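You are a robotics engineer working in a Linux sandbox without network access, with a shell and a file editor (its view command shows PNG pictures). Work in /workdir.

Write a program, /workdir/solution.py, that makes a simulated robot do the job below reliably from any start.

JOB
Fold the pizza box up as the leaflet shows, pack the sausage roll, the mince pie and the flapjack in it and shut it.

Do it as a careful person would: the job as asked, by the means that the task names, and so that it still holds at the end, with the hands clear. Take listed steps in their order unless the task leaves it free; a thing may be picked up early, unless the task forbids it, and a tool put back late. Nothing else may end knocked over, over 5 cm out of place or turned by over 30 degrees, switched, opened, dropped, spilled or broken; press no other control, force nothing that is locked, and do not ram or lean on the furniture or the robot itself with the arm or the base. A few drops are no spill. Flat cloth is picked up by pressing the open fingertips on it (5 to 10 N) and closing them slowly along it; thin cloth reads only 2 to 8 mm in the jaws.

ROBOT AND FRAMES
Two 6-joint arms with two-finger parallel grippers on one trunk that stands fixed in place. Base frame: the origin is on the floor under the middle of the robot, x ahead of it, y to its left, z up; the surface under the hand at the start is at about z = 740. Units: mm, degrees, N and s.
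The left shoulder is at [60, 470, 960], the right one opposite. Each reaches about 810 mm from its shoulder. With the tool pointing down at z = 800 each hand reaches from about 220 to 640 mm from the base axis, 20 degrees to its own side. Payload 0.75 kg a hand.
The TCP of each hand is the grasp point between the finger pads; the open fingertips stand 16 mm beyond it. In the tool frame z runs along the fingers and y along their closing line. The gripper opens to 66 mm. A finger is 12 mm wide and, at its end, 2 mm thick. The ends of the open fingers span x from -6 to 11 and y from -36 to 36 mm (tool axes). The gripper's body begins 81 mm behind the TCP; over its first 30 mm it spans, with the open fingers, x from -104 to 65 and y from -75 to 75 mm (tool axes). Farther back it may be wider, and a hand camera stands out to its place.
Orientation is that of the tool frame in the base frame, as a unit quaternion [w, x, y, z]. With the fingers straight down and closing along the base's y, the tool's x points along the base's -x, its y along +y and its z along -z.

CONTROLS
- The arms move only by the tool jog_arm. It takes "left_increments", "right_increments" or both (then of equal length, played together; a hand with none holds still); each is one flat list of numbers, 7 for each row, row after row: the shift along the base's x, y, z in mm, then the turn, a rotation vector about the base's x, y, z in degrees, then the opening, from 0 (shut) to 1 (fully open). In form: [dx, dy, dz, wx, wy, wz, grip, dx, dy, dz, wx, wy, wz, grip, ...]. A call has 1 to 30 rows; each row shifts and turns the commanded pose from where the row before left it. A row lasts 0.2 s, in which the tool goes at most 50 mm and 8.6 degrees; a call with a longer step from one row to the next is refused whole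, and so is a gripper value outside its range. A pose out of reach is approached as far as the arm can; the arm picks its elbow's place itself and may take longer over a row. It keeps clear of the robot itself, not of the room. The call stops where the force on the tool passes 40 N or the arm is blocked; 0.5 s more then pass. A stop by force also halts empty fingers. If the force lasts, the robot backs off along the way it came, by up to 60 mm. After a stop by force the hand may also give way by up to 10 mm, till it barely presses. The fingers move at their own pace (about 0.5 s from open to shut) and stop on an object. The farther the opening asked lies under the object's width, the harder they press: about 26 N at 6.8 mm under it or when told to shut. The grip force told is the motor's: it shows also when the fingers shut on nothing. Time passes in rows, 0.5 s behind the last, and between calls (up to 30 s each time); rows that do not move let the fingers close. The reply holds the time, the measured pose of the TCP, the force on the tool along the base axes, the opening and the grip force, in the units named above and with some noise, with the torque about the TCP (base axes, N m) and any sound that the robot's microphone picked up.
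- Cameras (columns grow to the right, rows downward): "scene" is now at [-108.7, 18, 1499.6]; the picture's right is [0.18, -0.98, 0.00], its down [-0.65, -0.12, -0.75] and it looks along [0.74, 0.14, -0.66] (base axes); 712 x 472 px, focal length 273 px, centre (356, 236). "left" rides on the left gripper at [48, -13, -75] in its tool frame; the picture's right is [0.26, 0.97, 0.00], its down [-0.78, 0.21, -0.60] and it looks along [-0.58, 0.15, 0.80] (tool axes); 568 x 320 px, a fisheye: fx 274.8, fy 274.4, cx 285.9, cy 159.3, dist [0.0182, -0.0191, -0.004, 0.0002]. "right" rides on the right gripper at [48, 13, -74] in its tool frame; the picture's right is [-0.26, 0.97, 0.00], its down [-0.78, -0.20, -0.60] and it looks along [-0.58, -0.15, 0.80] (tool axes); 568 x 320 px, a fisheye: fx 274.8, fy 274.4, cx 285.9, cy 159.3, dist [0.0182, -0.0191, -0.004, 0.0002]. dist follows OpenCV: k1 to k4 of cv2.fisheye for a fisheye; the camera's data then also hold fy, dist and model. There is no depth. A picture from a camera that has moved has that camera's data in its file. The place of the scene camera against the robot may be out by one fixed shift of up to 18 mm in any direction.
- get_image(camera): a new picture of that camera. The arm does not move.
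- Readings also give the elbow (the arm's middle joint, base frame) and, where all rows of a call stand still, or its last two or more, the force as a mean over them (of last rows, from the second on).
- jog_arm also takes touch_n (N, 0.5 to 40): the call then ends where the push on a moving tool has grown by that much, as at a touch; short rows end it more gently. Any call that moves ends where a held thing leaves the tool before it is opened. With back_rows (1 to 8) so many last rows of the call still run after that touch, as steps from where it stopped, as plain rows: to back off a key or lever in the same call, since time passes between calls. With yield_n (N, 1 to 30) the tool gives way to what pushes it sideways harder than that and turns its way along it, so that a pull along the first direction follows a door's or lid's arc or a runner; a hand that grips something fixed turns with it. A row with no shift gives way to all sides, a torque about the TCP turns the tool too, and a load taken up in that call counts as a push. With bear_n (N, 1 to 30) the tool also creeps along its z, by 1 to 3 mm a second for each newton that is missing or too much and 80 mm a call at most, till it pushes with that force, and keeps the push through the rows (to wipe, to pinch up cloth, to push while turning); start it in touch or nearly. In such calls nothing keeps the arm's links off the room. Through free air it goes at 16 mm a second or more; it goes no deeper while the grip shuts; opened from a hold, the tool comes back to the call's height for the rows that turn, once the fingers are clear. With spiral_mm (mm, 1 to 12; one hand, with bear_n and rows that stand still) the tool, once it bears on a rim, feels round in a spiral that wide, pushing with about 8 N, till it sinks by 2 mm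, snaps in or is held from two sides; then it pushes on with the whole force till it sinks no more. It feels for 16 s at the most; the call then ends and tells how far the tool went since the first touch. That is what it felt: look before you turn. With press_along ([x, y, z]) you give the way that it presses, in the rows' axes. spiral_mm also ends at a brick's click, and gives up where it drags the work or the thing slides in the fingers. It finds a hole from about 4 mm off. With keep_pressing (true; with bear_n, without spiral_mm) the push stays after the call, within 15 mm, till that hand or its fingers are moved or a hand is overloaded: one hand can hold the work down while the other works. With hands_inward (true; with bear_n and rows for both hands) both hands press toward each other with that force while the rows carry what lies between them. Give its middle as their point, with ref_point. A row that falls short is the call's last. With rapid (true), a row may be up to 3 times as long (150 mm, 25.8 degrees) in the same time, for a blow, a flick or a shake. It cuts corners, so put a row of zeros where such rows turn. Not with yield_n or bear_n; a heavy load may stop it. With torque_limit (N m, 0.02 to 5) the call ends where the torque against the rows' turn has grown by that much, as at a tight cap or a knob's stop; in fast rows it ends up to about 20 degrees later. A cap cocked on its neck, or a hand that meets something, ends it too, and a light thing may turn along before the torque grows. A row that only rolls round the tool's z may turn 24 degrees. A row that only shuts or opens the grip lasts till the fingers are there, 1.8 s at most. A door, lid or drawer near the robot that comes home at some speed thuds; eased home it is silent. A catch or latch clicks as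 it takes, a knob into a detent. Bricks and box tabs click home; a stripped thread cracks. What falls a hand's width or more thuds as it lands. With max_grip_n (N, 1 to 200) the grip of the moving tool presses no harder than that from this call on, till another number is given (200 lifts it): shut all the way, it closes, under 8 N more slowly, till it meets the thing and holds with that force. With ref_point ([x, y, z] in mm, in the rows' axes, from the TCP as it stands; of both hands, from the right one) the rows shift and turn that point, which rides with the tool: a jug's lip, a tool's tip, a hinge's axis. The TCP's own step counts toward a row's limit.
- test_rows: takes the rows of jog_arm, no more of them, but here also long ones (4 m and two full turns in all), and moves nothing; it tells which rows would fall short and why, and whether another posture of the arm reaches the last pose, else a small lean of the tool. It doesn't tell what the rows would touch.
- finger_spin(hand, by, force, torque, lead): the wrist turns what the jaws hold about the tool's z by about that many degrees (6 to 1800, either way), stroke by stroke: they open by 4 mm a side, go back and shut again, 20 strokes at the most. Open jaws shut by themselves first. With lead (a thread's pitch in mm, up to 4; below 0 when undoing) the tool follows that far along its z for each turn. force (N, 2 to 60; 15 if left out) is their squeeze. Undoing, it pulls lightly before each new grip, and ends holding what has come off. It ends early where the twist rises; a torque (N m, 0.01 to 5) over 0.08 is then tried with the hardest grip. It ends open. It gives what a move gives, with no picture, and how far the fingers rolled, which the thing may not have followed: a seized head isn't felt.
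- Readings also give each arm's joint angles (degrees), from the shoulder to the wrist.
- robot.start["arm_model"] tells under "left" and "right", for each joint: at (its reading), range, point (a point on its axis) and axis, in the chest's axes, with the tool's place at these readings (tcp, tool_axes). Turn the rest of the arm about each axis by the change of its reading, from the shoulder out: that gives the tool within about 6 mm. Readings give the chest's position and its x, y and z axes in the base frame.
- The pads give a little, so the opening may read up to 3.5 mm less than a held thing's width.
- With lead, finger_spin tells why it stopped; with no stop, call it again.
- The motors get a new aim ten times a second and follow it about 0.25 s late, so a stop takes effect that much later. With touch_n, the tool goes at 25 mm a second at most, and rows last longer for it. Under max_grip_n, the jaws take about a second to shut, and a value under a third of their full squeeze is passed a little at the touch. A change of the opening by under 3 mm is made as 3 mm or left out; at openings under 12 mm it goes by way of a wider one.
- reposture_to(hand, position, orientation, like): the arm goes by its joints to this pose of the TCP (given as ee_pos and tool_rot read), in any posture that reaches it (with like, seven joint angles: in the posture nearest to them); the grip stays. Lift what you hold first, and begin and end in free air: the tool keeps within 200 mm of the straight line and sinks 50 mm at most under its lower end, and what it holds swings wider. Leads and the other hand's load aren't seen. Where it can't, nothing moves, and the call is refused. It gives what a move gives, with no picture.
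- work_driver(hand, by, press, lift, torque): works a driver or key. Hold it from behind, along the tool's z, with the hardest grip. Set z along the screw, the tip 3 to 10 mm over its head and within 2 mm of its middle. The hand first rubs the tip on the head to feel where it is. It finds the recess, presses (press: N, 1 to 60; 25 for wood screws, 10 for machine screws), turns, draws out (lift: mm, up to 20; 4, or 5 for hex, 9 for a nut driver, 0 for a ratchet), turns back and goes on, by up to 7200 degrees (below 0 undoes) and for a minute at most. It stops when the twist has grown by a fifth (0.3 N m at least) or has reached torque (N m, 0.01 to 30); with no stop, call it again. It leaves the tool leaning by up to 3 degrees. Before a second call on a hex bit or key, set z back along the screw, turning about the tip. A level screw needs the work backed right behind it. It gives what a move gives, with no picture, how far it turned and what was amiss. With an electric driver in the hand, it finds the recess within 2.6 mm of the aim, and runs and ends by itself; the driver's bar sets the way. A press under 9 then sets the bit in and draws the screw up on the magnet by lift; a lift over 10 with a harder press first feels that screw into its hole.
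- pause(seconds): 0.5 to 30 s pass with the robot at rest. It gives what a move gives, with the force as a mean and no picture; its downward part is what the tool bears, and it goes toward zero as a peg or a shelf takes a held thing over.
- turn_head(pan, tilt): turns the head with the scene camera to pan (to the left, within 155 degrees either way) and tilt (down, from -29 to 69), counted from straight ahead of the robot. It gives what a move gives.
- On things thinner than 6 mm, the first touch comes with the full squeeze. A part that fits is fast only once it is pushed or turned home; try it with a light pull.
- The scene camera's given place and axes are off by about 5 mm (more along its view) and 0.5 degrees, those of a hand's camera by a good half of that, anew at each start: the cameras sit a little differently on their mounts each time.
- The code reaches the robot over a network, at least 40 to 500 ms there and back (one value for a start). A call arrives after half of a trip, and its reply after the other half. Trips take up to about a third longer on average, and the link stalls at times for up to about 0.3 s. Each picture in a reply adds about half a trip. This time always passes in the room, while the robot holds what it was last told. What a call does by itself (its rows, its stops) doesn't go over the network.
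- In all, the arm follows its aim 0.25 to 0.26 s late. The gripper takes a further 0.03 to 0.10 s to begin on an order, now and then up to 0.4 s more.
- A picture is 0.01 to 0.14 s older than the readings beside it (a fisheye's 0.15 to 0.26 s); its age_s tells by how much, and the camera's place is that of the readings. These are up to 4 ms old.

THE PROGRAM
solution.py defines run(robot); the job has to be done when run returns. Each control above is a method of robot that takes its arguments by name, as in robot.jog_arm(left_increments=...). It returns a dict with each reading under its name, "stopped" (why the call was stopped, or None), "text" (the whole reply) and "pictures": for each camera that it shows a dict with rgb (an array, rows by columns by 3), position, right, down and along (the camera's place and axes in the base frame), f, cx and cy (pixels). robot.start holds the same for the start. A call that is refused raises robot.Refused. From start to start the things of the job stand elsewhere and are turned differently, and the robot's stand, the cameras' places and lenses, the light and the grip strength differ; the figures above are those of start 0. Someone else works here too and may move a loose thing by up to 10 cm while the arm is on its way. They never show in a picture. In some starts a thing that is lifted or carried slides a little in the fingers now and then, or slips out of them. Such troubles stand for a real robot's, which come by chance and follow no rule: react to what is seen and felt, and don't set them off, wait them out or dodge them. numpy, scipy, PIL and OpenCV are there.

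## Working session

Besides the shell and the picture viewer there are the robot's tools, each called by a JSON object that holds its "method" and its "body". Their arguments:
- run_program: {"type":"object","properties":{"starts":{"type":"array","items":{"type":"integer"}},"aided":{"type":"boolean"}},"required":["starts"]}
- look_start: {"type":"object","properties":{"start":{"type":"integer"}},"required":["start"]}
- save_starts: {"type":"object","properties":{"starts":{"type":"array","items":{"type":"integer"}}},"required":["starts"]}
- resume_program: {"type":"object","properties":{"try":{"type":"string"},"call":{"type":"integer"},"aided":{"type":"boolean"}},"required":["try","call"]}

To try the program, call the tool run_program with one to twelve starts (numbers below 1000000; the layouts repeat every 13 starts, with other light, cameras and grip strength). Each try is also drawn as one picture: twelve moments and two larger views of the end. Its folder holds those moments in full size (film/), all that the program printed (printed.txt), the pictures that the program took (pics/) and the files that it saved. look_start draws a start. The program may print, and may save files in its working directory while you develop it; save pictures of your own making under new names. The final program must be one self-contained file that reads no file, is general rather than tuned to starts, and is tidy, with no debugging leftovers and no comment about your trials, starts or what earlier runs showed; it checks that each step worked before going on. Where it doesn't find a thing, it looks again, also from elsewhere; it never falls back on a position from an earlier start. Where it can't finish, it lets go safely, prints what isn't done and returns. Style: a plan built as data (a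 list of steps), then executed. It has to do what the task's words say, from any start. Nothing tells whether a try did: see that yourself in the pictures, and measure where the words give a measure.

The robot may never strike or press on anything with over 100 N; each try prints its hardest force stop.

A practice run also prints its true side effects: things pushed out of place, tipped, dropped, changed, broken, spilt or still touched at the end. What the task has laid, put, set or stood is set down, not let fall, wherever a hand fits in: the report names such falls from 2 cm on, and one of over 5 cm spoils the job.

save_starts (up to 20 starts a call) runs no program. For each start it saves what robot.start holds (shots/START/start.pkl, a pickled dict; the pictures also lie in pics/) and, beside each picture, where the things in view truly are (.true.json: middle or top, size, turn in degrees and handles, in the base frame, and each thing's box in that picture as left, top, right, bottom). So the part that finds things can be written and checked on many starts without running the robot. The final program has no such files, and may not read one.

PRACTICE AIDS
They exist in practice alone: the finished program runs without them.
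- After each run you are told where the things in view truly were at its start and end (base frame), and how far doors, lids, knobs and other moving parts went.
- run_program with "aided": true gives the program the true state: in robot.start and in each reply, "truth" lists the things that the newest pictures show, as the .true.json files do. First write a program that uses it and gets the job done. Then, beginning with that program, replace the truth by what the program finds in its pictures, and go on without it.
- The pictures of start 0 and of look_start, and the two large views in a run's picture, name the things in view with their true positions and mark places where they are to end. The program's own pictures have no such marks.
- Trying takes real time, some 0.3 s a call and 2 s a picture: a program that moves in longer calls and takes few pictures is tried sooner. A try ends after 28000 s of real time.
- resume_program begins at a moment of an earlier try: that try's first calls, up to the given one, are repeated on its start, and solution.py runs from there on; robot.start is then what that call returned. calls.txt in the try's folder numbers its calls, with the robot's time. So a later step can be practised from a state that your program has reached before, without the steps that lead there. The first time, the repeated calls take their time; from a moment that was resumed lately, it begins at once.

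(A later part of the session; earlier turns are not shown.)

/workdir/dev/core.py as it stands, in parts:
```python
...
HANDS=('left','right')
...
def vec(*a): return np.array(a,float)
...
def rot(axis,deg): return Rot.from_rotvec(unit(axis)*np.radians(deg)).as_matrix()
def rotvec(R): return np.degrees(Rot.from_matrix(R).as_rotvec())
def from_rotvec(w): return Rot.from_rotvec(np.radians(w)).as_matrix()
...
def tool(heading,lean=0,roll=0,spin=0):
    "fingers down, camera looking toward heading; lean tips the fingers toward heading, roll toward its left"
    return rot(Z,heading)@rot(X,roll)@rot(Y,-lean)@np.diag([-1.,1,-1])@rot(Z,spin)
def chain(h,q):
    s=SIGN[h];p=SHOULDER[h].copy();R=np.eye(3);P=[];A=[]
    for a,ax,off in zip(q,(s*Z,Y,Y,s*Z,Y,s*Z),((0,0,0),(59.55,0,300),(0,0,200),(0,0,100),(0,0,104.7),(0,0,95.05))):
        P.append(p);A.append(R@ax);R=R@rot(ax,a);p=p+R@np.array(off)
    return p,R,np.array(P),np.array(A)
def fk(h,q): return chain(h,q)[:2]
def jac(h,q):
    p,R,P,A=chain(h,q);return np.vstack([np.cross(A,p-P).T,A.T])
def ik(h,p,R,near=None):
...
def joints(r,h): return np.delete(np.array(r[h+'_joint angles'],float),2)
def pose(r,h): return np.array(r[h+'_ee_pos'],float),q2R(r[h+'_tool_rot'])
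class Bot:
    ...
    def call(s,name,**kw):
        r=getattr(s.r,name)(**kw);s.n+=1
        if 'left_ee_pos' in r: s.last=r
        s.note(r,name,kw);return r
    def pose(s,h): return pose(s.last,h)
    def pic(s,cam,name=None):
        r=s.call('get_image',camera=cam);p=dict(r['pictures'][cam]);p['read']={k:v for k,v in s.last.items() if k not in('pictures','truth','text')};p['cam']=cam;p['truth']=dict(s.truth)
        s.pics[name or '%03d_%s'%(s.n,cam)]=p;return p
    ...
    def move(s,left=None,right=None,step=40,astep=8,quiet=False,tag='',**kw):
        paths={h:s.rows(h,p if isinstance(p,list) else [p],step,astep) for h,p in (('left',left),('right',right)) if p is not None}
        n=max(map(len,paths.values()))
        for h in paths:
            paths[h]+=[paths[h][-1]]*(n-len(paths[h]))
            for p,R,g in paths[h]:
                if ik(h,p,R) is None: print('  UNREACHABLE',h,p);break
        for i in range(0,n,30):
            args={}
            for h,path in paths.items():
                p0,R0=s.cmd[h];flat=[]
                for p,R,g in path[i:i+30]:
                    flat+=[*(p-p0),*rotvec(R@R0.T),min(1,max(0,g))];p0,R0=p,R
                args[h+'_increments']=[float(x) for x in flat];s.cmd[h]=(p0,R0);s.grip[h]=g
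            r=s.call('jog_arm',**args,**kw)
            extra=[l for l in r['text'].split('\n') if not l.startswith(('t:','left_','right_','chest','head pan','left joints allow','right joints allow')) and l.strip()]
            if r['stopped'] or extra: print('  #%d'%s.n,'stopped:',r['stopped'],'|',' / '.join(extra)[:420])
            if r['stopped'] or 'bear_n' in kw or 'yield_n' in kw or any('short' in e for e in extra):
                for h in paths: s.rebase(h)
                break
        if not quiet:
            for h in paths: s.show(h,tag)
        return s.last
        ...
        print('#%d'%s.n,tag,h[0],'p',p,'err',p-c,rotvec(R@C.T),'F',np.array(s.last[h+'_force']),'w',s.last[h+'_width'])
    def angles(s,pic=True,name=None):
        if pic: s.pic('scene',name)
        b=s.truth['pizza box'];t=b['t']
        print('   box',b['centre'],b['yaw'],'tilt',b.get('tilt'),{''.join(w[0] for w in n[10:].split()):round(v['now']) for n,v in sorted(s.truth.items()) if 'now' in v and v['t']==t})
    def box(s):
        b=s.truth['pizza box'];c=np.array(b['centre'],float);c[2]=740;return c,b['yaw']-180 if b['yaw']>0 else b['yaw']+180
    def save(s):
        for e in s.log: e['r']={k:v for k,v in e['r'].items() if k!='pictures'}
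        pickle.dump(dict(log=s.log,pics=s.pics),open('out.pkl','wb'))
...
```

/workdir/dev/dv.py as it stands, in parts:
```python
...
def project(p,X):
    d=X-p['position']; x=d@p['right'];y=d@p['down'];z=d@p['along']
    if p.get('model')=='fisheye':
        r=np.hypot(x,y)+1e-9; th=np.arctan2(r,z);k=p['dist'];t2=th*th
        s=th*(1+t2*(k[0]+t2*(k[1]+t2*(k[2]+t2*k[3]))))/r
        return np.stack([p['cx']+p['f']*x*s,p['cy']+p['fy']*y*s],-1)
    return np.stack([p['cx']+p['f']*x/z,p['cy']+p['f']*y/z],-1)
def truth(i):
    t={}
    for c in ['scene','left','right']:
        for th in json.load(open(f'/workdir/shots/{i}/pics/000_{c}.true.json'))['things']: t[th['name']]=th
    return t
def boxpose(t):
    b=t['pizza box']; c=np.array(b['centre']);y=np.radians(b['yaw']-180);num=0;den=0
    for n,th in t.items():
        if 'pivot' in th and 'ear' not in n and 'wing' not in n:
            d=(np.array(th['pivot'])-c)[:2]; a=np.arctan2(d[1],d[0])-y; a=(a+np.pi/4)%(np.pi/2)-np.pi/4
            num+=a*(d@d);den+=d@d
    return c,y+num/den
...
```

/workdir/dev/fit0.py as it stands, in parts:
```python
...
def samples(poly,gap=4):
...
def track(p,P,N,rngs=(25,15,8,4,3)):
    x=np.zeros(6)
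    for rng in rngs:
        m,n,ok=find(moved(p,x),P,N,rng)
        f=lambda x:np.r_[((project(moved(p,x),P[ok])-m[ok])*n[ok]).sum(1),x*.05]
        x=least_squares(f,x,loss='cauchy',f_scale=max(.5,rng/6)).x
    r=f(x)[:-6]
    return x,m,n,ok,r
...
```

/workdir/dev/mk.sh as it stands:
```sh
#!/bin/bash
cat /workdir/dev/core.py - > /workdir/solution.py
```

```bash
cd /workdir; cat > dev/cal1.py <<'E'
import sys;sys.path.insert(0,'/workdir/dev')
from dv import *
from core import *
import fit0
from scipy.optimize import least_squares
np.set_printoptions(precision=2,suppress=True,linewidth=170)
POLY=[[(0,181.6),(24,181.6)],[(29,184.6),(60,184.6)],[(65,181.6),(75.6,181.6),(78.7,139)],[(85,142.1),(114,142.1),(124.3,122.2),(124.3,86)],[(126.4,82),(126.4,-82)],[(124.7,-86),(124.7,-115.4),(114.6,-135.9),(85,-135.9)],
 [(82,-139),(92.1,-144.6),(104,-158.9),(114.2,-178.4),(114.2,-274.2),(82,-287.3)],[(71.5,-298),(60.5,-332.3),(0,-332.3)]]
P,N,I=fit0.samples(POLY)
pics,cur=pickle.load(open('dev/cal4.pkl','rb'));c,y=boxpose(truth(4));c=vec(c[0],c[1],740)
Rb=Rot.from_euler('z',y).as_matrix()
def grav(h,q):
    p,R,Pj,A=chain(h,q);m=[0,.8,.4,.3,.2,.6];cm=[Pj[0],(Pj[1]+Pj[2])/2,(Pj[2]+Pj[3])/2,(Pj[3]+Pj[4])/2,(Pj[4]+Pj[5])/2,Pj[5]]
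    return np.array([sum(A[j]@np.cross(cm[k]-Pj[j],vec(0,0,-9.81*m[k])) for k in range(j,6)) for j in range(6)])/1000
D={h:[] for h in HANDS};prev={}
for k,(p,q) in enumerate(zip(pics,cur)):
    h=p['cam'];qq=joints(p['read'],h);dr=np.sign(qq-prev.get(h,qq));prev[h]=qq
    if k in (2,12): continue
    x,m,n,ok,r=fit0.track(q,P,N,(3,3));good=np.where(ok)[0][np.abs(r)<1]
    pe,Re=pose(p['read'],h);qq=ik(h,pe,Re,qq)
    cp=Re.T@(Rb@p['position']+c-pe);cR=Re.T@Rb@np.c_[p['right'],p['down'],p['along']]
    D[h].append(dict(p=p,q=qq,dr=dr,g=grav(h,qq),cp=cp,cR=cR,P=P[good]@Rb.T+c,m=m[good],n=n[good],F=np.array(p['read'][h+'_force'])))
def cam(h,d,z,e=0):
    pt,Rt=fk(h,d['q']+z[:6]+z[12:18]*d['g']+z[18:24]*d['dr']+e);C=Rt@from_rotvec(z[9:12])@d['cR']
    return dict(d['p'],position=pt+Rt@(d['cp']+z[6:9])+z[24:27],right=C[:,0],down=C[:,1],along=C[:,2])
for h in HANDS:
  for name,sg,sb in (('off',1e-4,1e-4),('sag',.5,1e-4),('sag+bl',.5,.5)):
    sig=np.r_[[5]*6,[2]*3,[.3]*3,[sg]*6,[sb]*6,[.5]*3]
    def res(d,z,e=0): return ((project(cam(h,d,z,e),d['P'])-d['m'])*d['n']).sum(1)
    f=lambda z:np.concatenate([res(d,z*sig)/np.sqrt(len(d['P']))*4 for d in D[h]]+[z])
    z=least_squares(f,np.zeros(27)).x*sig
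    print(h,name,'rms px',np.array([np.sqrt(np.mean(res(d,z)**2)) for d in D[h]]));print('   ',z[:6],z[6:12],z[12:18],z[18:24])
    if name!='off':
      for d in D[h]:
        e=least_squares(lambda e:np.r_[res(d,z,e)/np.sqrt(len(d['P']))*30,e/.3],np.zeros(6)).x
        if name=='sag':print('      e',e,'dTCP',jac(h,d['q'])[:3]@np.radians(e),np.sqrt(np.mean(res(d,z,e)**2)).round(2),d['dr'])
E
python3 dev/cal1.py
```

```text
left off rms px [0.95 2.38 0.77 1.33 1.   1.21 1.48 1.56 1.46]
    [ 0.48  1.51 -1.66 -3.48  1.89  1.58] [-6.06  0.3  -2.9  -0.22  0.75  0.01] [ 0. -0. -0.  0. -0. -0.] [-0.  0. -0. -0.  0. -0.]
left sag rms px [1.   2.48 0.89 1.01 0.7  1.09 1.56 1.29 1.33]
    [ 0.52  2.27 -2.21 -3.56  2.24  1.65] [-5.32  0.07 -3.49 -0.26  0.55  0.01] [-0.   -0.06  0.04  0.93 -0.65  0.  ] [-0.  0. -0. -0. -0. -0.]
      e [ 0.01 -0.34  0.77  0.07 -0.52  0.37] dTCP [-1.24  1.14 -0.51] 0.16 [ 1. -1.  1. -1. -1. -1.]
      e [ 0.38  0.19  0.99  0.36 -1.41  0.2 ] dTCP [-2.23 -4.14 -6.89] 0.22 [-1. -1. -1. -1.  1. -1.]
      e [-0.09 -0.16  0.21 -0.15 -0.32 -0.66] dTCP [1.31 0.36 0.18] 0.17 [ 1.  1. -1. -1.  1.  1.]
      e [-0.07 -0.25  0.23 -0.06 -0.05 -0.18] dTCP [0.41 0.93 1.15] 0.15 [-1. -1.  1.  1. -1.  1.]
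      e [-0.02 -0.18  0.11  0.27 -0.12 -0.4 ] dTCP [-0.6  -0.43  0.91] 0.18 [ 1.  1. -1. -1.  1.  1.]
      e [-0.12 -0.34  0.54 -0.19 -0.55 -0.65] dTCP [1.02 1.36 0.04] 0.22 [-1. -1.  1.  1.  1.  1.]
      e [-0.35 -0.61  1.3   0.07 -0.82 -0.02] dTCP [ 1.48  3.61 -1.33] 0.2 [ 1.  1. -1. -1. -1. -1.]
      e [ 0.23  0.08  0.24  0.14 -0.42  0.32] dTCP [-1.56 -1.95 -1.83] 0.19 [-1. -1.  1. -1. -1. -1.]
      e [-0.16  0.56  0.01  0.05 -0.73 -0.1 ] dTCP [ 2.05 -0.85 -3.3 ] 0.16 [ 1. -1.  1.  1. -1. -1.]
left sag+bl rms px [0.47 1.04 0.47 1.02 0.68 0.32 0.99 0.74 0.84]
    [ 0.81  1.94 -0.39 -3.83  1.47  1.9 ] [-4.86  1.41 -1.17 -0.53  0.4  -0.01] [-0.   -0.09 -0.22  0.02 -0.64  0.  ] [-0.16 -0.09 -0.24 -0.39 -0.24 -0.18]
right off rms px [4.14 4.58 4.54 2.35 2.19 1.27 1.6  1.65 2.61 2.48 4.1 ]
    [-2.02  1.74 -0.57  2.63  2.19 -0.75] [ -0.17   0.68 -15.12  -0.25  -0.    -0.11] [-0. -0.  0.  0.  0.  0.] [-0. -0.  0. -0. -0. -0.]
right sag rms px [2.67 3.49 4.29 2.31 2.06 1.08 1.78 1.38 1.42 1.19 3.68]
    [-2.41  0.71 -3.71  2.76  1.   -1.22] [-2.5   2.3  -6.98  0.27  0.41 -0.14] [-0.   -0.11  1.62  0.61  1.09  0.  ] [-0. -0. -0. -0.  0. -0.]
      e [ 0.2  -0.35 -0.14  0.47  0.59 -0.23] dTCP [-1.5  1.9  2.7] 0.2 [0. 0. 0. 0. 0. 0.]
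      e [ 2.72 -0.51  1.3  -2.52 -2.55  4.6 ] dTCP [-2.64  6.99 -4.09] 0.62 [-1. -1.  1.  1. -1. -1.]
      e [-0.77 -0.4   0.85  0.33 -0.54  0.8 ] dTCP [ 2.21 -5.08 -0.75] 0.28 [ 1.  1. -1. -1.  1. -1.]
      e [ 0.85  0.83 -1.41 -0.53  1.05  0.63] dTCP [-0.36  6.01  0.3 ] 0.3 [-1. -1.  1.  1. -1.  1.]
      e [ 0.82  0.07 -0.54 -0.7   0.33  0.24] dTCP [-1.72  2.94  1.25] 0.22 [-1. -1.  1.  1.  1.  1.]
      e [ 0.25 -0.11  0.15  0.07 -0.33  0.23] dTCP [-1.33  2.    0.16] 0.19 [ 1.  1. -1. -1. -1. -1.]
      e [ 0.33 -0.18  0.08  0.2  -0.19 -0.44] dTCP [-2.45  2.86  1.28] 0.15 [ 1.  1. -1. -1. -1.  1.]
      e [ 0.31  0.39 -0.56  0.03 -0.08  0.94] dTCP [-0.3   3.63 -0.67] 0.23 [-1. -1.  1.  1. -1. -1.]
      e [ 0.06  0.7  -0.46  0.16 -0.08 -0.05] dTCP [ 1.58  1.77 -2.  ] 0.19 [-1. -1.  1. -1.  1.  1.]
      e [-0.74 -0.    0.33  0.46 -0.6  -0.74] dTCP [ 1.42 -2.28 -1.61] 0.22 [ 1. -1.  1. -1. -1.  1.]
      e [-0.13 -1.08  1.43 -0.47 -0.31 -0.4 ] dTCP [-1.51 -5.97  1.87] 0.19 [ 1.  1. -1.  1. -1.  1.]
right sag+bl rms px [2.16 2.45 2.68 1.29 1.4  2.98 1.72 1.12 1.36 1.28 1.74]
    [-2.05  1.07 -3.31  2.59  0.01 -0.97] [-2.65  0.18 -8.94 -0.07  0.56 -0.06] [-0.   -0.2   1.74  0.86  1.34 -0.  ] [-0.39 -0.34 -0.48 -0.24  0.1  -0.41]
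```

```bash
cd /workdir; cat >> dev/core.py <<'E'
OFF={'left':vec(0.7,2.7,-3.8,-4,3.2,1.7),'right':vec(-1.9,0.6,-1.3,2.4,3.1,-0.7)}
def toread(h,p,R):
    q=ik(h,p,R)
    if q is None: print('  UNREACH',h,p);return p,R
    return fk(h,q-OFF[h])
def totrue(h,p,R): return fk(h,ik(h,p,R)+OFF[h])
class Exp:
    def __init__(s,b): s.b=b;s.refresh()
    def refresh(s): s.c,s.th=s.b.box();s.B=rot(Z,s.th)
    def wp(s,h,tip,R,g=None,n=1):
        "tip: middle of the fingertips in the box frame"
        R=s.B@R;p,R=toread(h,s.c+s.B@np.array(tip,float)-16*R[:,2],R);return (p,R,g,n)
    def go(s,left=None,right=None,tag='',quiet=False,**kw):
        a={h:[s.wp(h,*w) for w in (p if isinstance(p,list) else [p])] for h,p in (('left',left),('right',right)) if p is not None}
        s.b.move(**a,quiet=True,**kw)
        if not quiet:
            for h in a: s.show(h,tag)
    def tip(s,h):
        p,R=totrue(h,*s.b.pose(h));return s.B.T@(p+16*R[:,2]-s.c),s.B.T@R
    def show(s,h,tag=''):
        t,R=s.tip(h);r=s.b.last
        print('#%d'%s.b.n,tag,h[0],'tip',t,'F',s.B.T@np.array(r[h+'_force']),'w',r[h+'_width'],'g',r[h+'_grasp_force'])
E
cat > dev/mont.py <<'E'
import sys,pickle,glob,numpy as np,cv2
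from PIL import Image
run=sorted(glob.glob('/workdir/runs/*'))[-1] if len(sys.argv)<2 or sys.argv[1]=='-' else glob.glob('/workdir/runs/%s*'%sys.argv[1])[0]
o=pickle.load(open(run+'/out.pkl','rb'));ims=[]
sel=sys.argv[2].split(',') if len(sys.argv)>2 else None
sys.path.insert(0,'/workdir/dev');from dv import project
for k,p in o['pics'].items():
    if sel and not any(s in k for s in sel): continue
    im=p['rgb']
    if p['cam']=='scene':
        c=np.array(p['truth']['pizza box']['centre'])+[0,-40,30] if 'pizza box' in p.get('truth',{}) else np.array([400,-60,770.])
        u,v=project(p,c);w=p['f']*.34;M=np.array([[w/284,0,u-w],[0,w/284,v-w*160/284]])
        im=cv2.warpAffine(im,M,(568,320),flags=cv2.INTER_CUBIC|cv2.WARP_INVERSE_MAP)
    else: im=im[::-1,::-1].copy()
    cv2.putText(im,k,(4,16),0,.55,(0,255,0),2);ims.append(im)
while len(ims)%3: ims.append(0*ims[0])
m=Image.fromarray(np.vstack([np.hstack(ims[i:i+3]) for i in range(0,len(ims),3)]))
s=float(sys.argv[3]) if len(sys.argv)>3 else .75
m.resize((int(m.width*s),int(m.height*s)),Image.LANCZOS).save('/workdir/pics/m.png');print(run,len(ims))
E
dev/mk.sh <<'E'
def exp(b):
    e=Exp(b);R=tool(90,15)
    e.go(right=((-102,-20,60),R,1))
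    b.pic('right')
    e.go(right=((-102,-20,15),R,1))
    e.go(right=((-102,-20,-25),R,1),touch_n=6,step=3)
    b.pic('right')
    p,Rr=b.cmd['right']
    b.move(right=[(p-[0,0,6],Rr,1,3)]);e.show('right')
    b.pic('right');b.angles()
    for g in (.8,.6,.45):
        b.move(right=[(*b.cmd['right'],g,3)],quiet=True);e.show('right');b.angles(False);b.pic('right');b.angles()
E
```

```text
(no output)
```

{"method": "run_program", "body": {"starts": [4], "aided": true}}

```text
start 4: the program ran to its end; ended at 13 s after 17 calls; force stops 0; side effects: bake box is still touched; picture: runs/005_start4/film.png
truly, at the start (base frame, mm): pizza box middle [397.0, -62.0, 742.0], turned 180.0 degrees; sausage roll middle [317.0, 378.0, 759.0], turned -167.0 degrees; pizza box inside top [397.0, -63.0, 743.0], turned 180.0 degrees; mince pie middle [330.0, 294.0, 759.0], turned -171.0 degrees; flapjack middle [343.0, 210.0, 757.0], turned -176.0 degrees; pizza box right front ear middle [294.0, 51.0, 742.0], turned to 0.0 degrees (shut 90.0, open 0.0); pizza box right side middle [293.0, -61.0, 742.0], turned to -0.0 degrees (shut 90.0, open 0.0); pizza box front wall middle [398.0, 48.0, 742.0], turned to -0.0 degrees (shut 90.0, open 0.0); pizza box wall top middle [398.0, 74.0, 742.0], turned to 0.0 degrees (shut 90.0, open 0.0); pizza box inner wall middle [398.0, 99.0, 742.0], turned to 0.0 degrees (shut 90.0, open 0.0); slate board middle [330.0, 294.0, 744.0], turned -171.0 degrees; pizza box right back ear middle [293.0, -170.0, 742.0], turned to -0.0 degrees (shut 90.0, open 0.0); pizza box back wall middle [397.0, -171.0, 742.0], turned to -0.0 degrees (shut 90.0, open 0.0); pizza box left front ear middle [502.0, 49.0, 742.0], turned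 to 0.0 degrees (shut 90.0, open 0.0); pizza box left side middle [501.0, -62.0, 742.0], turned to -0.0 degrees (shut 90.0, open 0.0); pizza box left back ear middle [501.0, -171.0, 742.0], turned to -0.0 degrees (shut 90.0, open 0.0)
truly, at the end (base frame, mm): pizza box middle [389.0, -60.0, 741.0], turned 180.0 degrees; sausage roll middle [317.0, 378.0, 759.0], turned -167.0 degrees; pizza box inside top [389.0, -61.0, 743.0], turned 180.0 degrees; mince pie middle [330.0, 294.0, 759.0], turned -171.0 degrees; flapjack middle [343.0, 210.0, 757.0], turned -176.0 degrees; pizza box right side middle [285.0, -60.0, 742.0], turned to 0.0 degrees (shut 90.0, open 0.0); pizza box right back ear middle [285.0, -168.0, 742.0], turned to 0.0 degrees (shut 90.0, open 0.0); pizza box back wall middle [389.0, -169.0, 741.0], turned to 0.0 degrees (shut 90.0, open 0.0); pizza box right front ear middle [285.0, 52.0, 742.0], turned to 0.0 degrees (shut 90.0, open 0.0); pizza box front wall middle [389.0, 50.0, 742.0], turned to 0.0 degrees (shut 90.0, open 0.0); pizza box right lid wing middle [295.0, -276.0, 742.0], turned to 0.0 degrees (shut 90.0, open 0.0); pizza box wall top middle [389.0, 75.0, 742.0], turned to -0.0 degrees (shut 90.0, open 0.0); pizza box left side middle [493.0, -60.0, 742.0], turned to 0.0 degrees (shut 90.0, open 0.0); pizza box lid middle [389.0, -273.0, 742.0], turned to -0.0 degrees (shut 90.0, open 0.0); pizza box left back ear middle [493.0, -168.0, 742.0], turned to 0.0 degrees (shut 90.0, open 0.0); pizza box inner wall middle [389.0, 101.0, 742.0], turned to -0.0 degrees (shut 90.0, open 0.0)
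truly, parts that move: pizza box right front ear turns from 90 (shut) to 0 (open) degrees: 0 at the start, 0 to 0 on the way, 0 at the end; pizza box right side turns from 90 (shut) to 0 (open) degrees: -0 at the start, -0 to -0 on the way, 0 at the end; pizza box front wall turns from 90 (shut) to 0 (open) degrees: -0 at the start, -0 to -0 on the way, 0 at the end; pizza box wall top turns from 90 (shut) to 0 (open) degrees: 0 at the start, 0 to 0 on the way, -0 at the end; pizza box inner wall turns from 90 (shut) to 0 (open) degrees: 0 at the start, 0 to 0 on the way, -0 at the end; pizza box right back ear turns from 90 (shut) to 0 (open) degrees: -0 at the start, -0 to -0 on the way, 0 at the end; pizza box back wall turns from 90 (shut) to 0 (open) degrees: -0 at the start, -0 to -0 on the way, 0 at the end; pizza box left front ear turns from 90 (shut) to 0 (open) degrees: 0 at the start, 0 to 0 on the way, 0 at the end
#1  r tip [-104.7  -21.3   69.1] F [1.1 1.5 3.7] w 66.0 g 0.1
#3  r tip [-104.9  -20.9   24.3] F [0.4 1.7 3. ] w 66.0 g 0.1
  #4 stopped: stopped in row 9 (right hand): the force on the tool changed by as much as was asked; the commanded pose now lies on the row's line, as far along as the tool got | stopped in row 9 (right hand): the force on the tool changed by as much as was asked; the commanded pose now lies on the row's line, as far along as the tool got
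#4  r tip [-104.4  -20.6    6.1] F [-0.3 -2.3  0. ] w 66.0 g 0.0
#6  r p [287.5 -81.1 761.4] err [0.5 0.7 5.7] [ 0.3 -0.1 -0.3] F [-2.7 -4.6  7.5] w 65.7
#6  r tip [-103.8  -19.8    5.8] F [-2.7 -4.6  7.5] w 65.7 g 0.3
   box [398.0, -61.0, 741.0] 179.0 tilt 0 {'bw': 0, 'fw': 0, 'iw': 0, 'lbe': 0, 'ls': 0, 'l': 0, 'rbe': 0, 'rfe': 0, 'rlw': 0, 'rs': 0, 'wt': 0}
#9  r tip [-100.9  -19.4    5.5] F [ 0.7 -0.9  4.6] w 52.8 g 0.1
   box [396.0, -60.0, 741.0] 180.0 tilt 0 {'bw': 0, 'fw': 0, 'iw': 0, 'lbe': 0, 'ls': 0, 'l': 0, 'rbe': 0, 'rfe': 0, 'rlw': 0, 'rs': 0, 'wt': 0}
   box [396.0, -60.0, 741.0] 180.0 tilt 0 {'bw': 0, 'fw': 0, 'iw': 0, 'lbe': 0, 'ls': 0, 'l': 0, 'rbe': 0, 'rfe': 0, 'rlw': 0, 'rs': 0, 'wt': 0}
#12  r tip [-100.4  -19.2    5.4] F [0.3 0.7 3.4] w 39.3 g 0.1
   box [392.0, -60.0, 741.0] 180.0 tilt 0 {'bw': 0, 'fw': 0, 'iw': 0, 'lbe': 0, 'ls': 0, 'l': 0, 'rbe': 0, 'rfe': 0, 'rlw': 0, 'rs': 0, 'wt': 0}
   box [392.0, -60.0, 741.0] 180.0 tilt 0 {'bw': 0, 'fw': 0, 'iw': 0, 'lbe': 0, 'ls': 0, 'l': 0, 'rbe': 0, 'rfe': 0, 'rlw': 0, 'rs': 0, 'wt': 0}
#15  r tip [-100.5  -19.1    5.3] F [-1.9 -4.1  3.7] w 29.7 g 0.2
   box [389.0, -60.0, 741.0] 180.0 tilt 0 {'bw': 0, 'fw': 0, 'iw': 0, 'lbe': 0, 'ls': 0, 'l': 0, 'rbe': 0, 'rfe': 0, 'rlw': 0, 'rs': 0, 'wt': 0}
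   box [389.0, -60.0, 741.0] 180.0 tilt 0 {'bw': 0, 'fw': 0, 'iw': 0, 'lbe': 0, 'ls': 0, 'l': 0, 'rbe': 0, 'rfe': 0, 'rlw': 0, 'rs': 0, 'wt': 0}
```

```bash
cd /workdir; python3 dev/mont.py
```

```text
/workdir/runs/005_start4 12
```

View /workdir/pics/m.png

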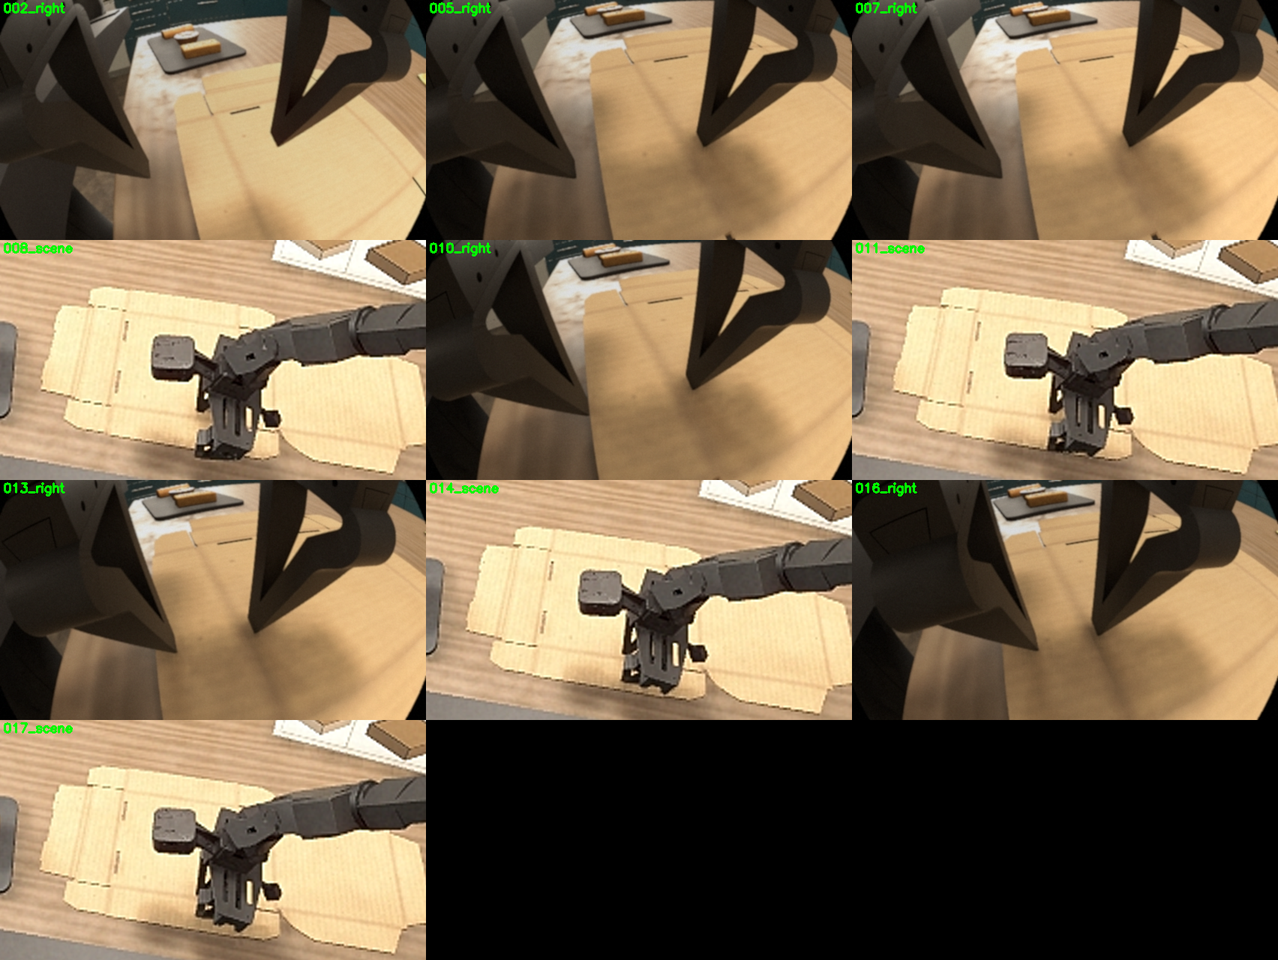

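```bash
cd /workdir; python3 - <<'E'
s=open('dev/core.py').read()
s=s.replace("if r['stopped'] or extra: print('  #%d'%s.n,'stopped:',r['stopped'],'|',' / '.join(extra)[:420])","if extra and 'as much as was asked' not in extra[0]: print('  #%d'%s.n,' / '.join(extra)[:330])")
s=s.replace("def angles(s,pic=True,name=None):","def angles(s,pic=False,name=None):")
s=s.replace("if 'now' in v and v['t']==t})","if 'now' in v and v['t']==t and abs(v['now'])>=1})")
s+='''
def at(tip,R,side,g=1):
    "middle of the fingertips, when the inner edge of the finger on this side (tool y) is at tip"
    return np.array(tip,float)-side*33*g*R[:,1]
def hold(e,h,u,v,R,g=1,depth=8):
    e.go(**{h:[((u,v,70),R,g),((u,v,20),R,g)]},quiet=True)
    e.go(**{h:((u,v,-20),R,g)},touch_n=6,step=3,quiet=True)
    p,Rr=e.b.cmd[h];e.b.move(**{h:[(p-[0,0,depth],Rr,g,2)]},quiet=True);e.show(h,'hold')
'''
open('dev/core.py','w').write(s)
E
dev/mk.sh <<'E'
def exp(b):
    e=Exp(b)
    b.move(right=(vec(330,-250,950),tool(60)),quiet=True)
    hold(e,'left',10,40,tool(-90,40))
    R=tool(90,20,-20);v=-45
    print(R[:,1])
    side=1 if R[0,1]<0 else -1
    W=lambda u,z,n=1:(at((u,v,z),R,side),R,1,n)
    e.go(right=[W(-135,70),W(-135,15)])
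    e.go(right=W(-135,-20),touch_n=6,step=3)
    z0=e.tip('right')[0][2]+side*33*R[2,1];print('z0',z0)
    b.pic('right');b.angles(True)
    e.go(right=[W(-135,z0-2),W(-122,z0-2,4)]);b.angles();b.pic('right')
    def arc(a,r): return W(-81.5-r*np.cos(np.radians(a)),z0+r*np.sin(np.radians(a)))
    e.go(right=[arc(a,40) for a in (0,4,8,12,16)]);b.angles();b.pic('right')
    e.go(right=[arc(a,38) for a in (20,25,30)]);b.angles();b.pic('right')
    for top in (45,60,90,120,150):
        e.go(right=[arc(a,35) for a in np.arange(20,top+1,5)],tag=top);b.angles();b.pic('right')
        e.go(right=[arc(a,35) for a in np.arange(top,0,-10)],quiet=True);b.angles()
    b.call('pause',seconds=20);b.angles(True)
E
```

```text
(no output)
```

{"method": "run_program", "body": {"starts": [4], "aided": true}}

```text
start 4: the program ran to its end; ended at 70 s after 31 calls; force stops 0; side effects: bake box is still touched; picture: runs/006_start4/film.png
truly, at the start (base frame, mm): pizza box middle [397.0, -62.0, 742.0], turned 180.0 degrees; sausage roll middle [317.0, 378.0, 759.0], turned -167.0 degrees; pizza box inside top [397.0, -63.0, 743.0], turned 180.0 degrees; mince pie middle [330.0, 294.0, 759.0], turned -171.0 degrees; flapjack middle [343.0, 210.0, 757.0], turned -176.0 degrees; pizza box right front ear middle [294.0, 51.0, 742.0], turned to 0.0 degrees (shut 90.0, open 0.0); pizza box right side middle [293.0, -61.0, 742.0], turned to -0.0 degrees (shut 90.0, open 0.0); pizza box front wall middle [398.0, 48.0, 742.0], turned to -0.0 degrees (shut 90.0, open 0.0); pizza box wall top middle [398.0, 74.0, 742.0], turned to 0.0 degrees (shut 90.0, open 0.0); pizza box inner wall middle [398.0, 99.0, 742.0], turned to 0.0 degrees (shut 90.0, open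 0.0); slate board middle [330.0, 294.0, 744.0], turned -171.0 degrees; pizza box right back ear middle [293.0, -170.0, 742.0], turned to -0.0 degrees (shut 90.0, open 0.0); pizza box back wall middle [397.0, -171.0, 742.0], turned to -0.0 degrees (shut 90.0, open 0.0); pizza box left front ear middle [502.0, 49.0, 742.0], turned to 0.0 degrees (shut 90.0, open 0.0); pizza box left side middle [501.0, -62.0, 742.0], turned to -0.0 degrees (shut 90.0, open 0.0); pizza box left back ear middle [501.0, -171.0, 742.0], turned to -0.0 degrees (shut 90.0, open 0.0)
truly, at the end (base frame, mm): pizza box middle [400.0, -65.0, 741.0], turned 179.0 degrees; sausage roll middle [317.0, 378.0, 759.0], turned -167.0 degrees; pizza box inside top [400.0, -67.0, 743.0], turned 179.0 degrees; mince pie middle [330.0, 294.0, 759.0], turned -171.0 degrees; flapjack middle [343.0, 210.0, 757.0], turned -176.0 degrees; pizza box front wall middle [401.0, 44.0, 742.0], turned to 0.0 degrees (shut 90.0, open 0.0); pizza box right back ear middle [294.0, -172.0, 742.0], turned to 0.0 degrees (shut 90.0, open 0.0); pizza box right side middle [295.0, -63.0, 742.0], turned to 0.0 degrees (shut 90.0, open 0.0); pizza box wall top middle [402.0, 70.0, 742.0], turned to -0.0 degrees (shut 90.0, open 0.0); pizza box inner wall middle [402.0, 96.0, 742.0], turned to -0.0 degrees (shut 90.0, open 0.0); pizza box left side middle [504.0, -66.0, 742.0], turned to 0.0 degrees (shut 90.0, open 0.0); pizza box right front ear middle [297.0, 48.0, 742.0], turned to 0.0 degrees (shut 90.0, open 0.0); pizza box back wall middle [398.0, -174.0, 741.0], turned to -0.0 degrees (shut 90.0, open 0.0); pizza box right lid wing middle [302.0, -280.0, 742.0], turned to 0.0 degrees (shut 90.0, open 0.0); pizza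 box lid middle [397.0, -278.0, 741.0], turned to 0.0 degrees (shut 90.0, open 0.0); pizza box left back ear middle [502.0, -175.0, 742.0], turned to 0.0 degrees (shut 90.0, open 0.0)
truly, parts that move: pizza box right front ear turns from 90 (shut) to 0 (open) degrees: 0 at the start, 0 to 0 on the way, 0 at the end; pizza box right side turns from 90 (shut) to 0 (open) degrees: -0 at the start, -0 to -0 on the way, 0 at the end; pizza box front wall turns from 90 (shut) to 0 (open) degrees: -0 at the start, -0 to -0 on the way, 0 at the end; pizza box wall top turns from 90 (shut) to 0 (open) degrees: 0 at the start, 0 to 0 on the way, -0 at the end; pizza box inner wall turns from 90 (shut) to 0 (open) degrees: 0 at the start, 0 to 0 on the way, -0 at the end; pizza box right back ear turns from 90 (shut) to 0 (open) degrees: -0 at the start, -0 to -0 on the way, 0 at the end; pizza box back wall turns from 90 (shut) to 0 (open) degrees: -0 at the start, -0 to -0 on the way, -0 at the end; pizza box left front ear turns from 90 (shut) to 0 (open) degrees: 0 at the start, 0 to 0 on the way, 0 at the end
#4 hold l tip [ 8.8 41.4  5.3] F [ 1.4 -0.7  2.3] w 66.0 g 0.0
[-0.9  0.  -0.3]
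  #5 right hand out of reach, approached as far as the arm can: row 8 (row 8: the arm would meet the robot's body; short by 4.0 mm and 0.0 degrees)
#5  r tip [-110.6  -45.9   35.1] F [-1.1  1.4  2.8] w 66.0 g 0.1
  #6 right hand out of reach, approached as far as the arm can: row 4 (row 4: the arm would meet the robot's body; short by 3.0 mm and 0.0 degrees)
#6  r tip [-110.5  -46.4   33.5] F [0.6 1.  2.8] w 66.0 g 0.0
z0 22.261677691884834
   box [400.0, -65.0, 741.0] 179.0 tilt 0 {}
  #9 right hand out of reach, approached as far as the arm can: row 1 (row 1: the arm would meet the robot's body; short by 4.0 mm and 2.0 degrees)
#9  r tip [-110.6  -46.7   33.4] F [-0.8  0.3  2.3] w 66.0 g 0.0
   box [400.0, -65.0, 741.0] 179.0 tilt 0 {}
#11  r tip [-94.9 -50.7  32.4] F [ 2.3  1.5 -4.8] w 66.0 g 0.1
   box [400.0, -65.0, 741.0] 179.0 tilt 0 {}
#13  r tip [-90.6 -51.4  39.7] F [ 1.  0. -6.] w 66.0 g 0.0
   box [400.0, -65.0, 741.0] 179.0 tilt 0 {}
#15 45 r tip [-82.2 -49.8  44.7] F [ 0.7 -0.9 -5.6] w 66.0 g 0.0
   box [400.0, -65.0, 741.0] 179.0 tilt 0 {}
   box [400.0, -65.0, 741.0] 179.0 tilt 0 {}
#18 60 r tip [-73.5 -50.5  50.4] F [ 1.8  1.8 -4.7] w 66.0 g 0.1
   box [400.0, -65.0, 741.0] 179.0 tilt 0 {}
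   box [400.0, -65.0, 741.0] 179.0 tilt 0 {}
#21 90 r tip [-56.8 -47.8  60.1] F [-2.4 -3.5 -2.1] w 66.0 g 0.1
   box [400.0, -65.0, 741.0] 179.0 tilt 0 {}
   box [400.0, -65.0, 741.0] 179.0 tilt 0 {}
#24 120 r tip [-38.1 -46.5  60.7] F [-5.5 -5.2  2.3] w 66.0 g 0.0
   box [400.0, -65.0, 741.0] 179.0 tilt 0 {}
   box [400.0, -65.0, 741.0] 179.0 tilt 0 {}
#27 150 r tip [-25.8 -47.9  47.8] F [-4.8 -4.6  2.9] w 66.0 g 0.1
   box [400.0, -65.0, 741.0] 179.0 tilt 0 {}
   box [400.0, -65.0, 741.0] 179.0 tilt 0 {}
   box [400.0, -65.0, 741.0] 179.0 tilt 0 {}
```

```bash
cd /workdir; python3 dev/mont.py
```

```text
/workdir/runs/006_start4 12
```

View /workdir/pics/m.png

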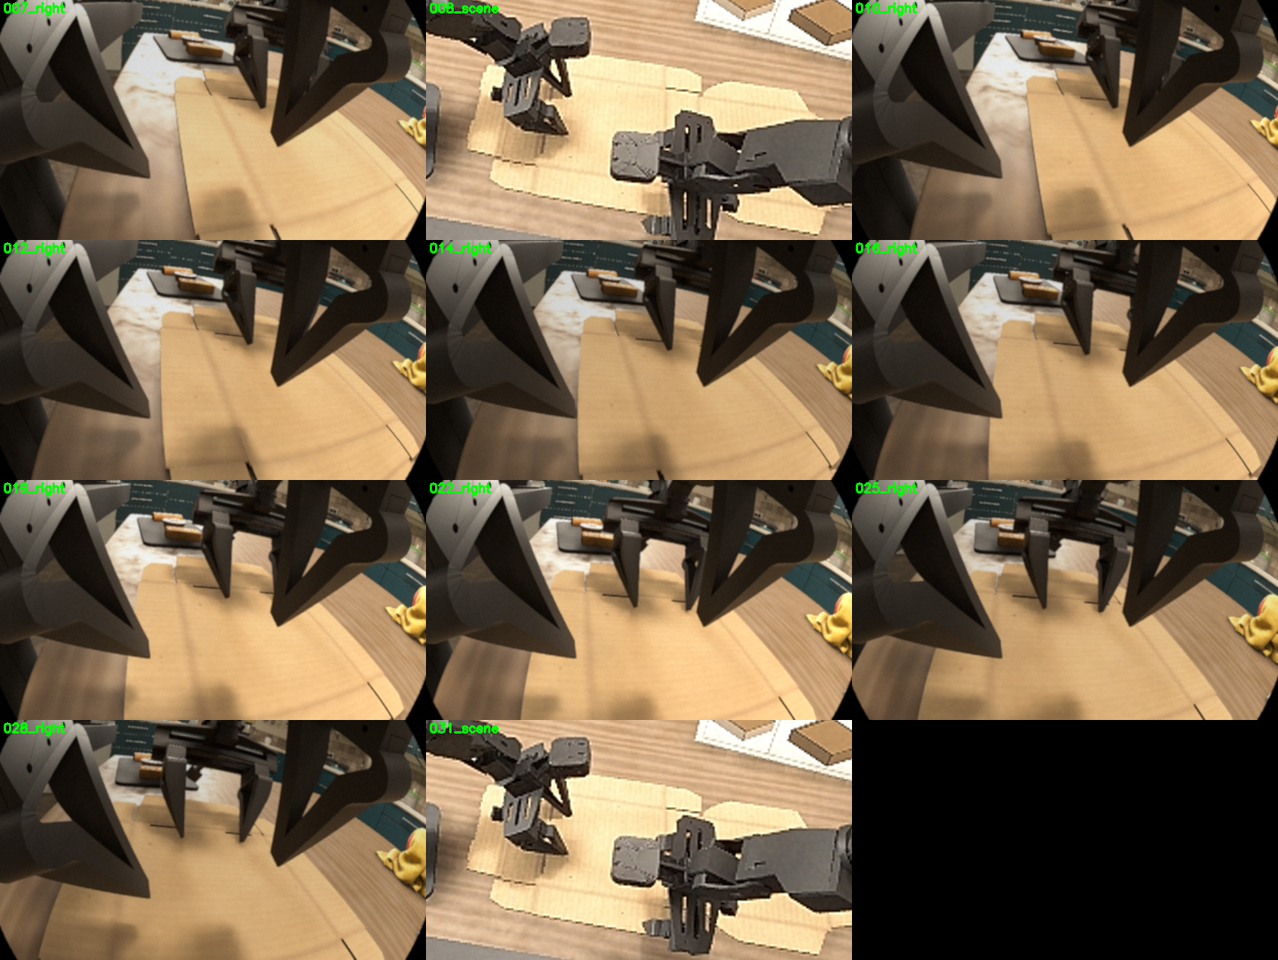

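```bash
cd /workdir; dev/mk.sh <<'E'
import re
def test(b,h,wps):
    p0,R0=b.cmd[h];flat=[]
    for p,R in wps:
        flat+=[*(p-p0),*rotvec(R@R0.T),1];p0,R0=p,R
    return b.r.test_rows(**{h+'_increments':[float(x) for x in flat]})
def exp(b):
    b.move(right=(vec(400,-150,900),tool(90)),left=(vec(300,500,1000),tool(-30)),quiet=True)
    first=True
    for args in [(90,0,0),(90,20,0),(90,40,0),(90,20,-20),(90,20,-35),(90,20,15),(0,0,0),(0,20,0),(0,40,0),(45,0,0),(45,25,0),(180,0,0),(135,20,0)]:
      for z in (740,780):
        R=tool(*args);tip=lambda x:vec(x,-150,z)-16*R[:,2]
        r=test(b,'right',[(tip(380),R),(tip(150),R)])
        if first: print(r);first=False
        m=re.findall(r'row 2: ([^;]*); short by ([\d.]+) mm and ([\d.]+)',r['text'])
        print(args,z,(m[0][0][-20:],150+float(m[0][1]),m[0][2]) if m else r['text'][:200])
    for la,ra in [((-90,0),(90,0)),((-90,20),(90,20)),((-90,40),(90,20)),((-90,40),(90,40)),((-90,50),(90,0)),((-90,0,0,90),(90,0,0,90)),((-90,30,0,90),(90,30,0,90))]:
        R=tool(*la);b.move(left=(vec(330,100,800)-16*R[:,2],R),right=(vec(330,-250,900),tool(90)),quiet=True)
        R=tool(*ra);tip=lambda y:vec(330,y,800)-16*R[:,2]
        r=test(b,'right',[(tip(-200),R),(tip(100),R)])
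        m=re.findall(r'row 2: ([^;]*); short by ([\d.]+) mm and ([\d.]+)',r['text'])
        print(la,ra,m if m else r['text'][:200])
E
```

```text
(no output)
```

{"method": "run_program", "body": {"starts": [4]}}

```text
start 4: the program ran to its end; ended at 19 s after 41 calls; force stops 0; side effects: none; picture: runs/007_start4/film.png
truly, at the start (base frame, mm): pizza box middle [397.0, -62.0, 742.0], turned 180.0 degrees; sausage roll middle [317.0, 378.0, 759.0], turned -167.0 degrees; pizza box inside top [397.0, -63.0, 743.0], turned 180.0 degrees; mince pie middle [330.0, 294.0, 759.0], turned -171.0 degrees; flapjack middle [343.0, 210.0, 757.0], turned -176.0 degrees; pizza box right front ear middle [294.0, 51.0, 742.0], turned to 0.0 degrees (shut 90.0, open 0.0); pizza box right side middle [293.0, -61.0, 742.0], turned to -0.0 degrees (shut 90.0, open 0.0); pizza box front wall middle [398.0, 48.0, 742.0], turned to -0.0 degrees (shut 90.0, open 0.0); pizza box wall top middle [398.0, 74.0, 742.0], turned to 0.0 degrees (shut 90.0, open 0.0); pizza box inner wall middle [398.0, 99.0, 742.0], turned to 0.0 degrees (shut 90.0, open 0.0); slate board middle [330.0, 294.0, 744.0], turned -171.0 degrees; pizza box right back ear middle [293.0, -170.0, 742.0], turned to -0.0 degrees (shut 90.0, open 0.0); pizza box back wall middle [397.0, -171.0, 742.0], turned to -0.0 degrees (shut 90.0, open 0.0); pizza box left front ear middle [502.0, 49.0, 742.0], turned to 0.0 degrees (shut 90.0, open 0.0); pizza box left side middle [501.0, -62.0, 742.0], turned to -0.0 degrees (shut 90.0, open 0.0); pizza box left back ear middle [501.0, -171.0, 742.0], turned to -0.0 degrees (shut 90.0, open 0.0)
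truly, at the end (base frame, mm): pizza box middle [397.0, -62.0, 742.0], turned 180.0 degrees; sausage roll middle [317.0, 378.0, 759.0], turned -167.0 degrees; pizza box inside top [397.0, -63.0, 743.0], turned 180.0 degrees; mince pie middle [330.0, 294.0, 759.0], turned -171.0 degrees; flapjack middle [343.0, 210.0, 757.0], turned -176.0 degrees; pizza box right front ear middle [294.0, 51.0, 742.0], turned to 0.0 degrees (shut 90.0, open 0.0); pizza box inner wall middle [398.0, 99.0, 742.0], turned to 0.0 degrees (shut 90.0, open 0.0); pizza box wall top middle [398.0, 74.0, 742.0], turned to 0.0 degrees (shut 90.0, open 0.0); pizza box front wall middle [398.0, 48.0, 742.0], turned to -0.0 degrees (shut 90.0, open 0.0); pizza box right lid wing middle [302.0, -277.0, 741.0], turned to 0.0 degrees (shut 90.0, open 0.0); pizza box lid middle [396.0, -275.0, 741.0], turned to 0.0 degrees (shut 90.0, open 0.0); pizza box right side middle [293.0, -61.0, 742.0], turned to -0.0 degrees (shut 90.0, open 0.0); pizza box right back ear middle [293.0, -170.0, 742.0], turned to -0.0 degrees (shut 90.0, open 0.0); slate board middle [330.0, 294.0, 744.0], turned -171.0 degrees; pizza box back wall middle [397.0, -171.0, 742.0], turned to -0.0 degrees (shut 90.0, open 0.0); pizza box left front ear middle [502.0, 49.0, 742.0], turned to 0.0 degrees (shut 90.0, open 0.0)
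truly, parts that move: pizza box right front ear turns from 90 (shut) to 0 (open) degrees: 0 at the start, 0 to 0 on the way, 0 at the end; pizza box right side turns from 90 (shut) to 0 (open) degrees: -0 at the start, -0 to -0 on the way, -0 at the end; pizza box front wall turns from 90 (shut) to 0 (open) degrees: -0 at the start, -0 to -0 on the way, -0 at the end; pizza box wall top turns from 90 (shut) to 0 (open) degrees: 0 at the start, 0 to 0 on the way, 0 at the end; pizza box inner wall turns from 90 (shut) to 0 (open) degrees: 0 at the start, 0 to 0 on the way, 0 at the end; pizza box right back ear turns from 90 (shut) to 0 (open) degrees: -0 at the start, -0 to -0 on the way, -0 at the end; pizza box back wall turns from 90 (shut) to 0 (open) degrees: -0 at the start, -0 to -0 on the way, -0 at the end; pizza box left front ear turns from 90 (shut) to 0 (open) degrees: 0 at the start, 0 to 0 on the way, 0 at the end
and would fall short: row 2 (row 2: the arm would meet the robot's body; short by 88.0 mm and 0.0 degrees; no clear posture reaches the last pose from here)", 'right hand would fall short': "row 2 (row 2: the arm would meet the robot's body; short by 88.0 mm and 0.0 degrees; no clear posture reaches the last pose from here)", 'pictures': {}}
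(90, 0, 0) 740 ("eet the robot's body", 238.0, '0.0')
(90, 0, 0) 780 ("eet the robot's body", 232.0, '0.0')
(90, 20, 0) 740 ("eet the robot's body", 252.0, '0.0')
(90, 20, 0) 780 ("eet the robot's body", 237.0, '0.0')
(90, 40, 0) 740 ("eet the robot's body", 254.0, '0.0')
(90, 40, 0) 780 ("eet the robot's body", 238.0, '0.0')
(90, 20, -20) 740 ("eet the robot's body", 287.0, '0.0')
(90, 20, -20) 780 ("eet the robot's body", 258.0, '0.0')
(90, 20, -35) 740 right hand would fall short: row 1, 2 (row 1: the arm can't take that pose from this posture; short by 27.0 mm and 7.0 degrees; no clear posture reaches the last pose from here)
(90, 20, -35) 780 right hand would fall short: row 1, 2 (row 1: the arm can't take that pose from this posture; short by 12.0 mm and 4.0 degrees; no clear posture reaches the last pose from here)
(90, 20, 15) 740 ("eet the robot's body", 224.0, '0.0')
(90, 20, 15) 780 ("eet the robot's body", 221.0, '0.0')
(0, 0, 0) 740 ("eet the robot's body", 208.0, '0.0')
(0, 0, 0) 780 ("eet the robot's body", 198.0, '0.0')
(0, 20, 0) 740 ("eet the robot's body", 273.0, '0.0')
(0, 20, 0) 780 ("eet the robot's body", 219.0, '0.0')
(0, 40, 0) 740 ("eet the robot's body", 292.0, '0.0')
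(0, 40, 0) 780 ("eet the robot's body", 292.0, '0.0')
(45, 0, 0) 740 ("eet the robot's body", 240.0, '0.0')
(45, 0, 0) 780 ("eet the robot's body", 229.0, '0.0')
(45, 25, 0) 740 ("eet the robot's body", 271.0, '0.0')
(45, 25, 0) 780 ("eet the robot's body", 254.0, '0.0')
(180, 0, 0) 740 ("eet the robot's body", 206.0, '0.0')
(180, 0, 0) 780 ("eet the robot's body", 198.0, '0.0')
(135, 20, 0) 740 ("eet the robot's body", 220.0, '0.0')
(135, 20, 0) 780 ("eet the robot's body", 216.0, '0.0')
(-90, 0) (90, 0) [('the arm would meet the other arm', '137.0', '0.0')]
(-90, 20) (90, 20) [('the arm would meet the other arm', '46.0', '0.0')]
(-90, 40) (90, 20) every row is in reach
(-90, 40) (90, 40) every row is in reach
(-90, 50) (90, 0) [('joint 2 at its end (1 is at the shoulder)', '31.0', '0.0')]
(-90, 0, 0, 90) (90, 0, 0, 90) [('the arm would meet the other arm', '80.0', '0.0')]
(-90, 30, 0, 90) (90, 30, 0, 90) every row is in reach
```

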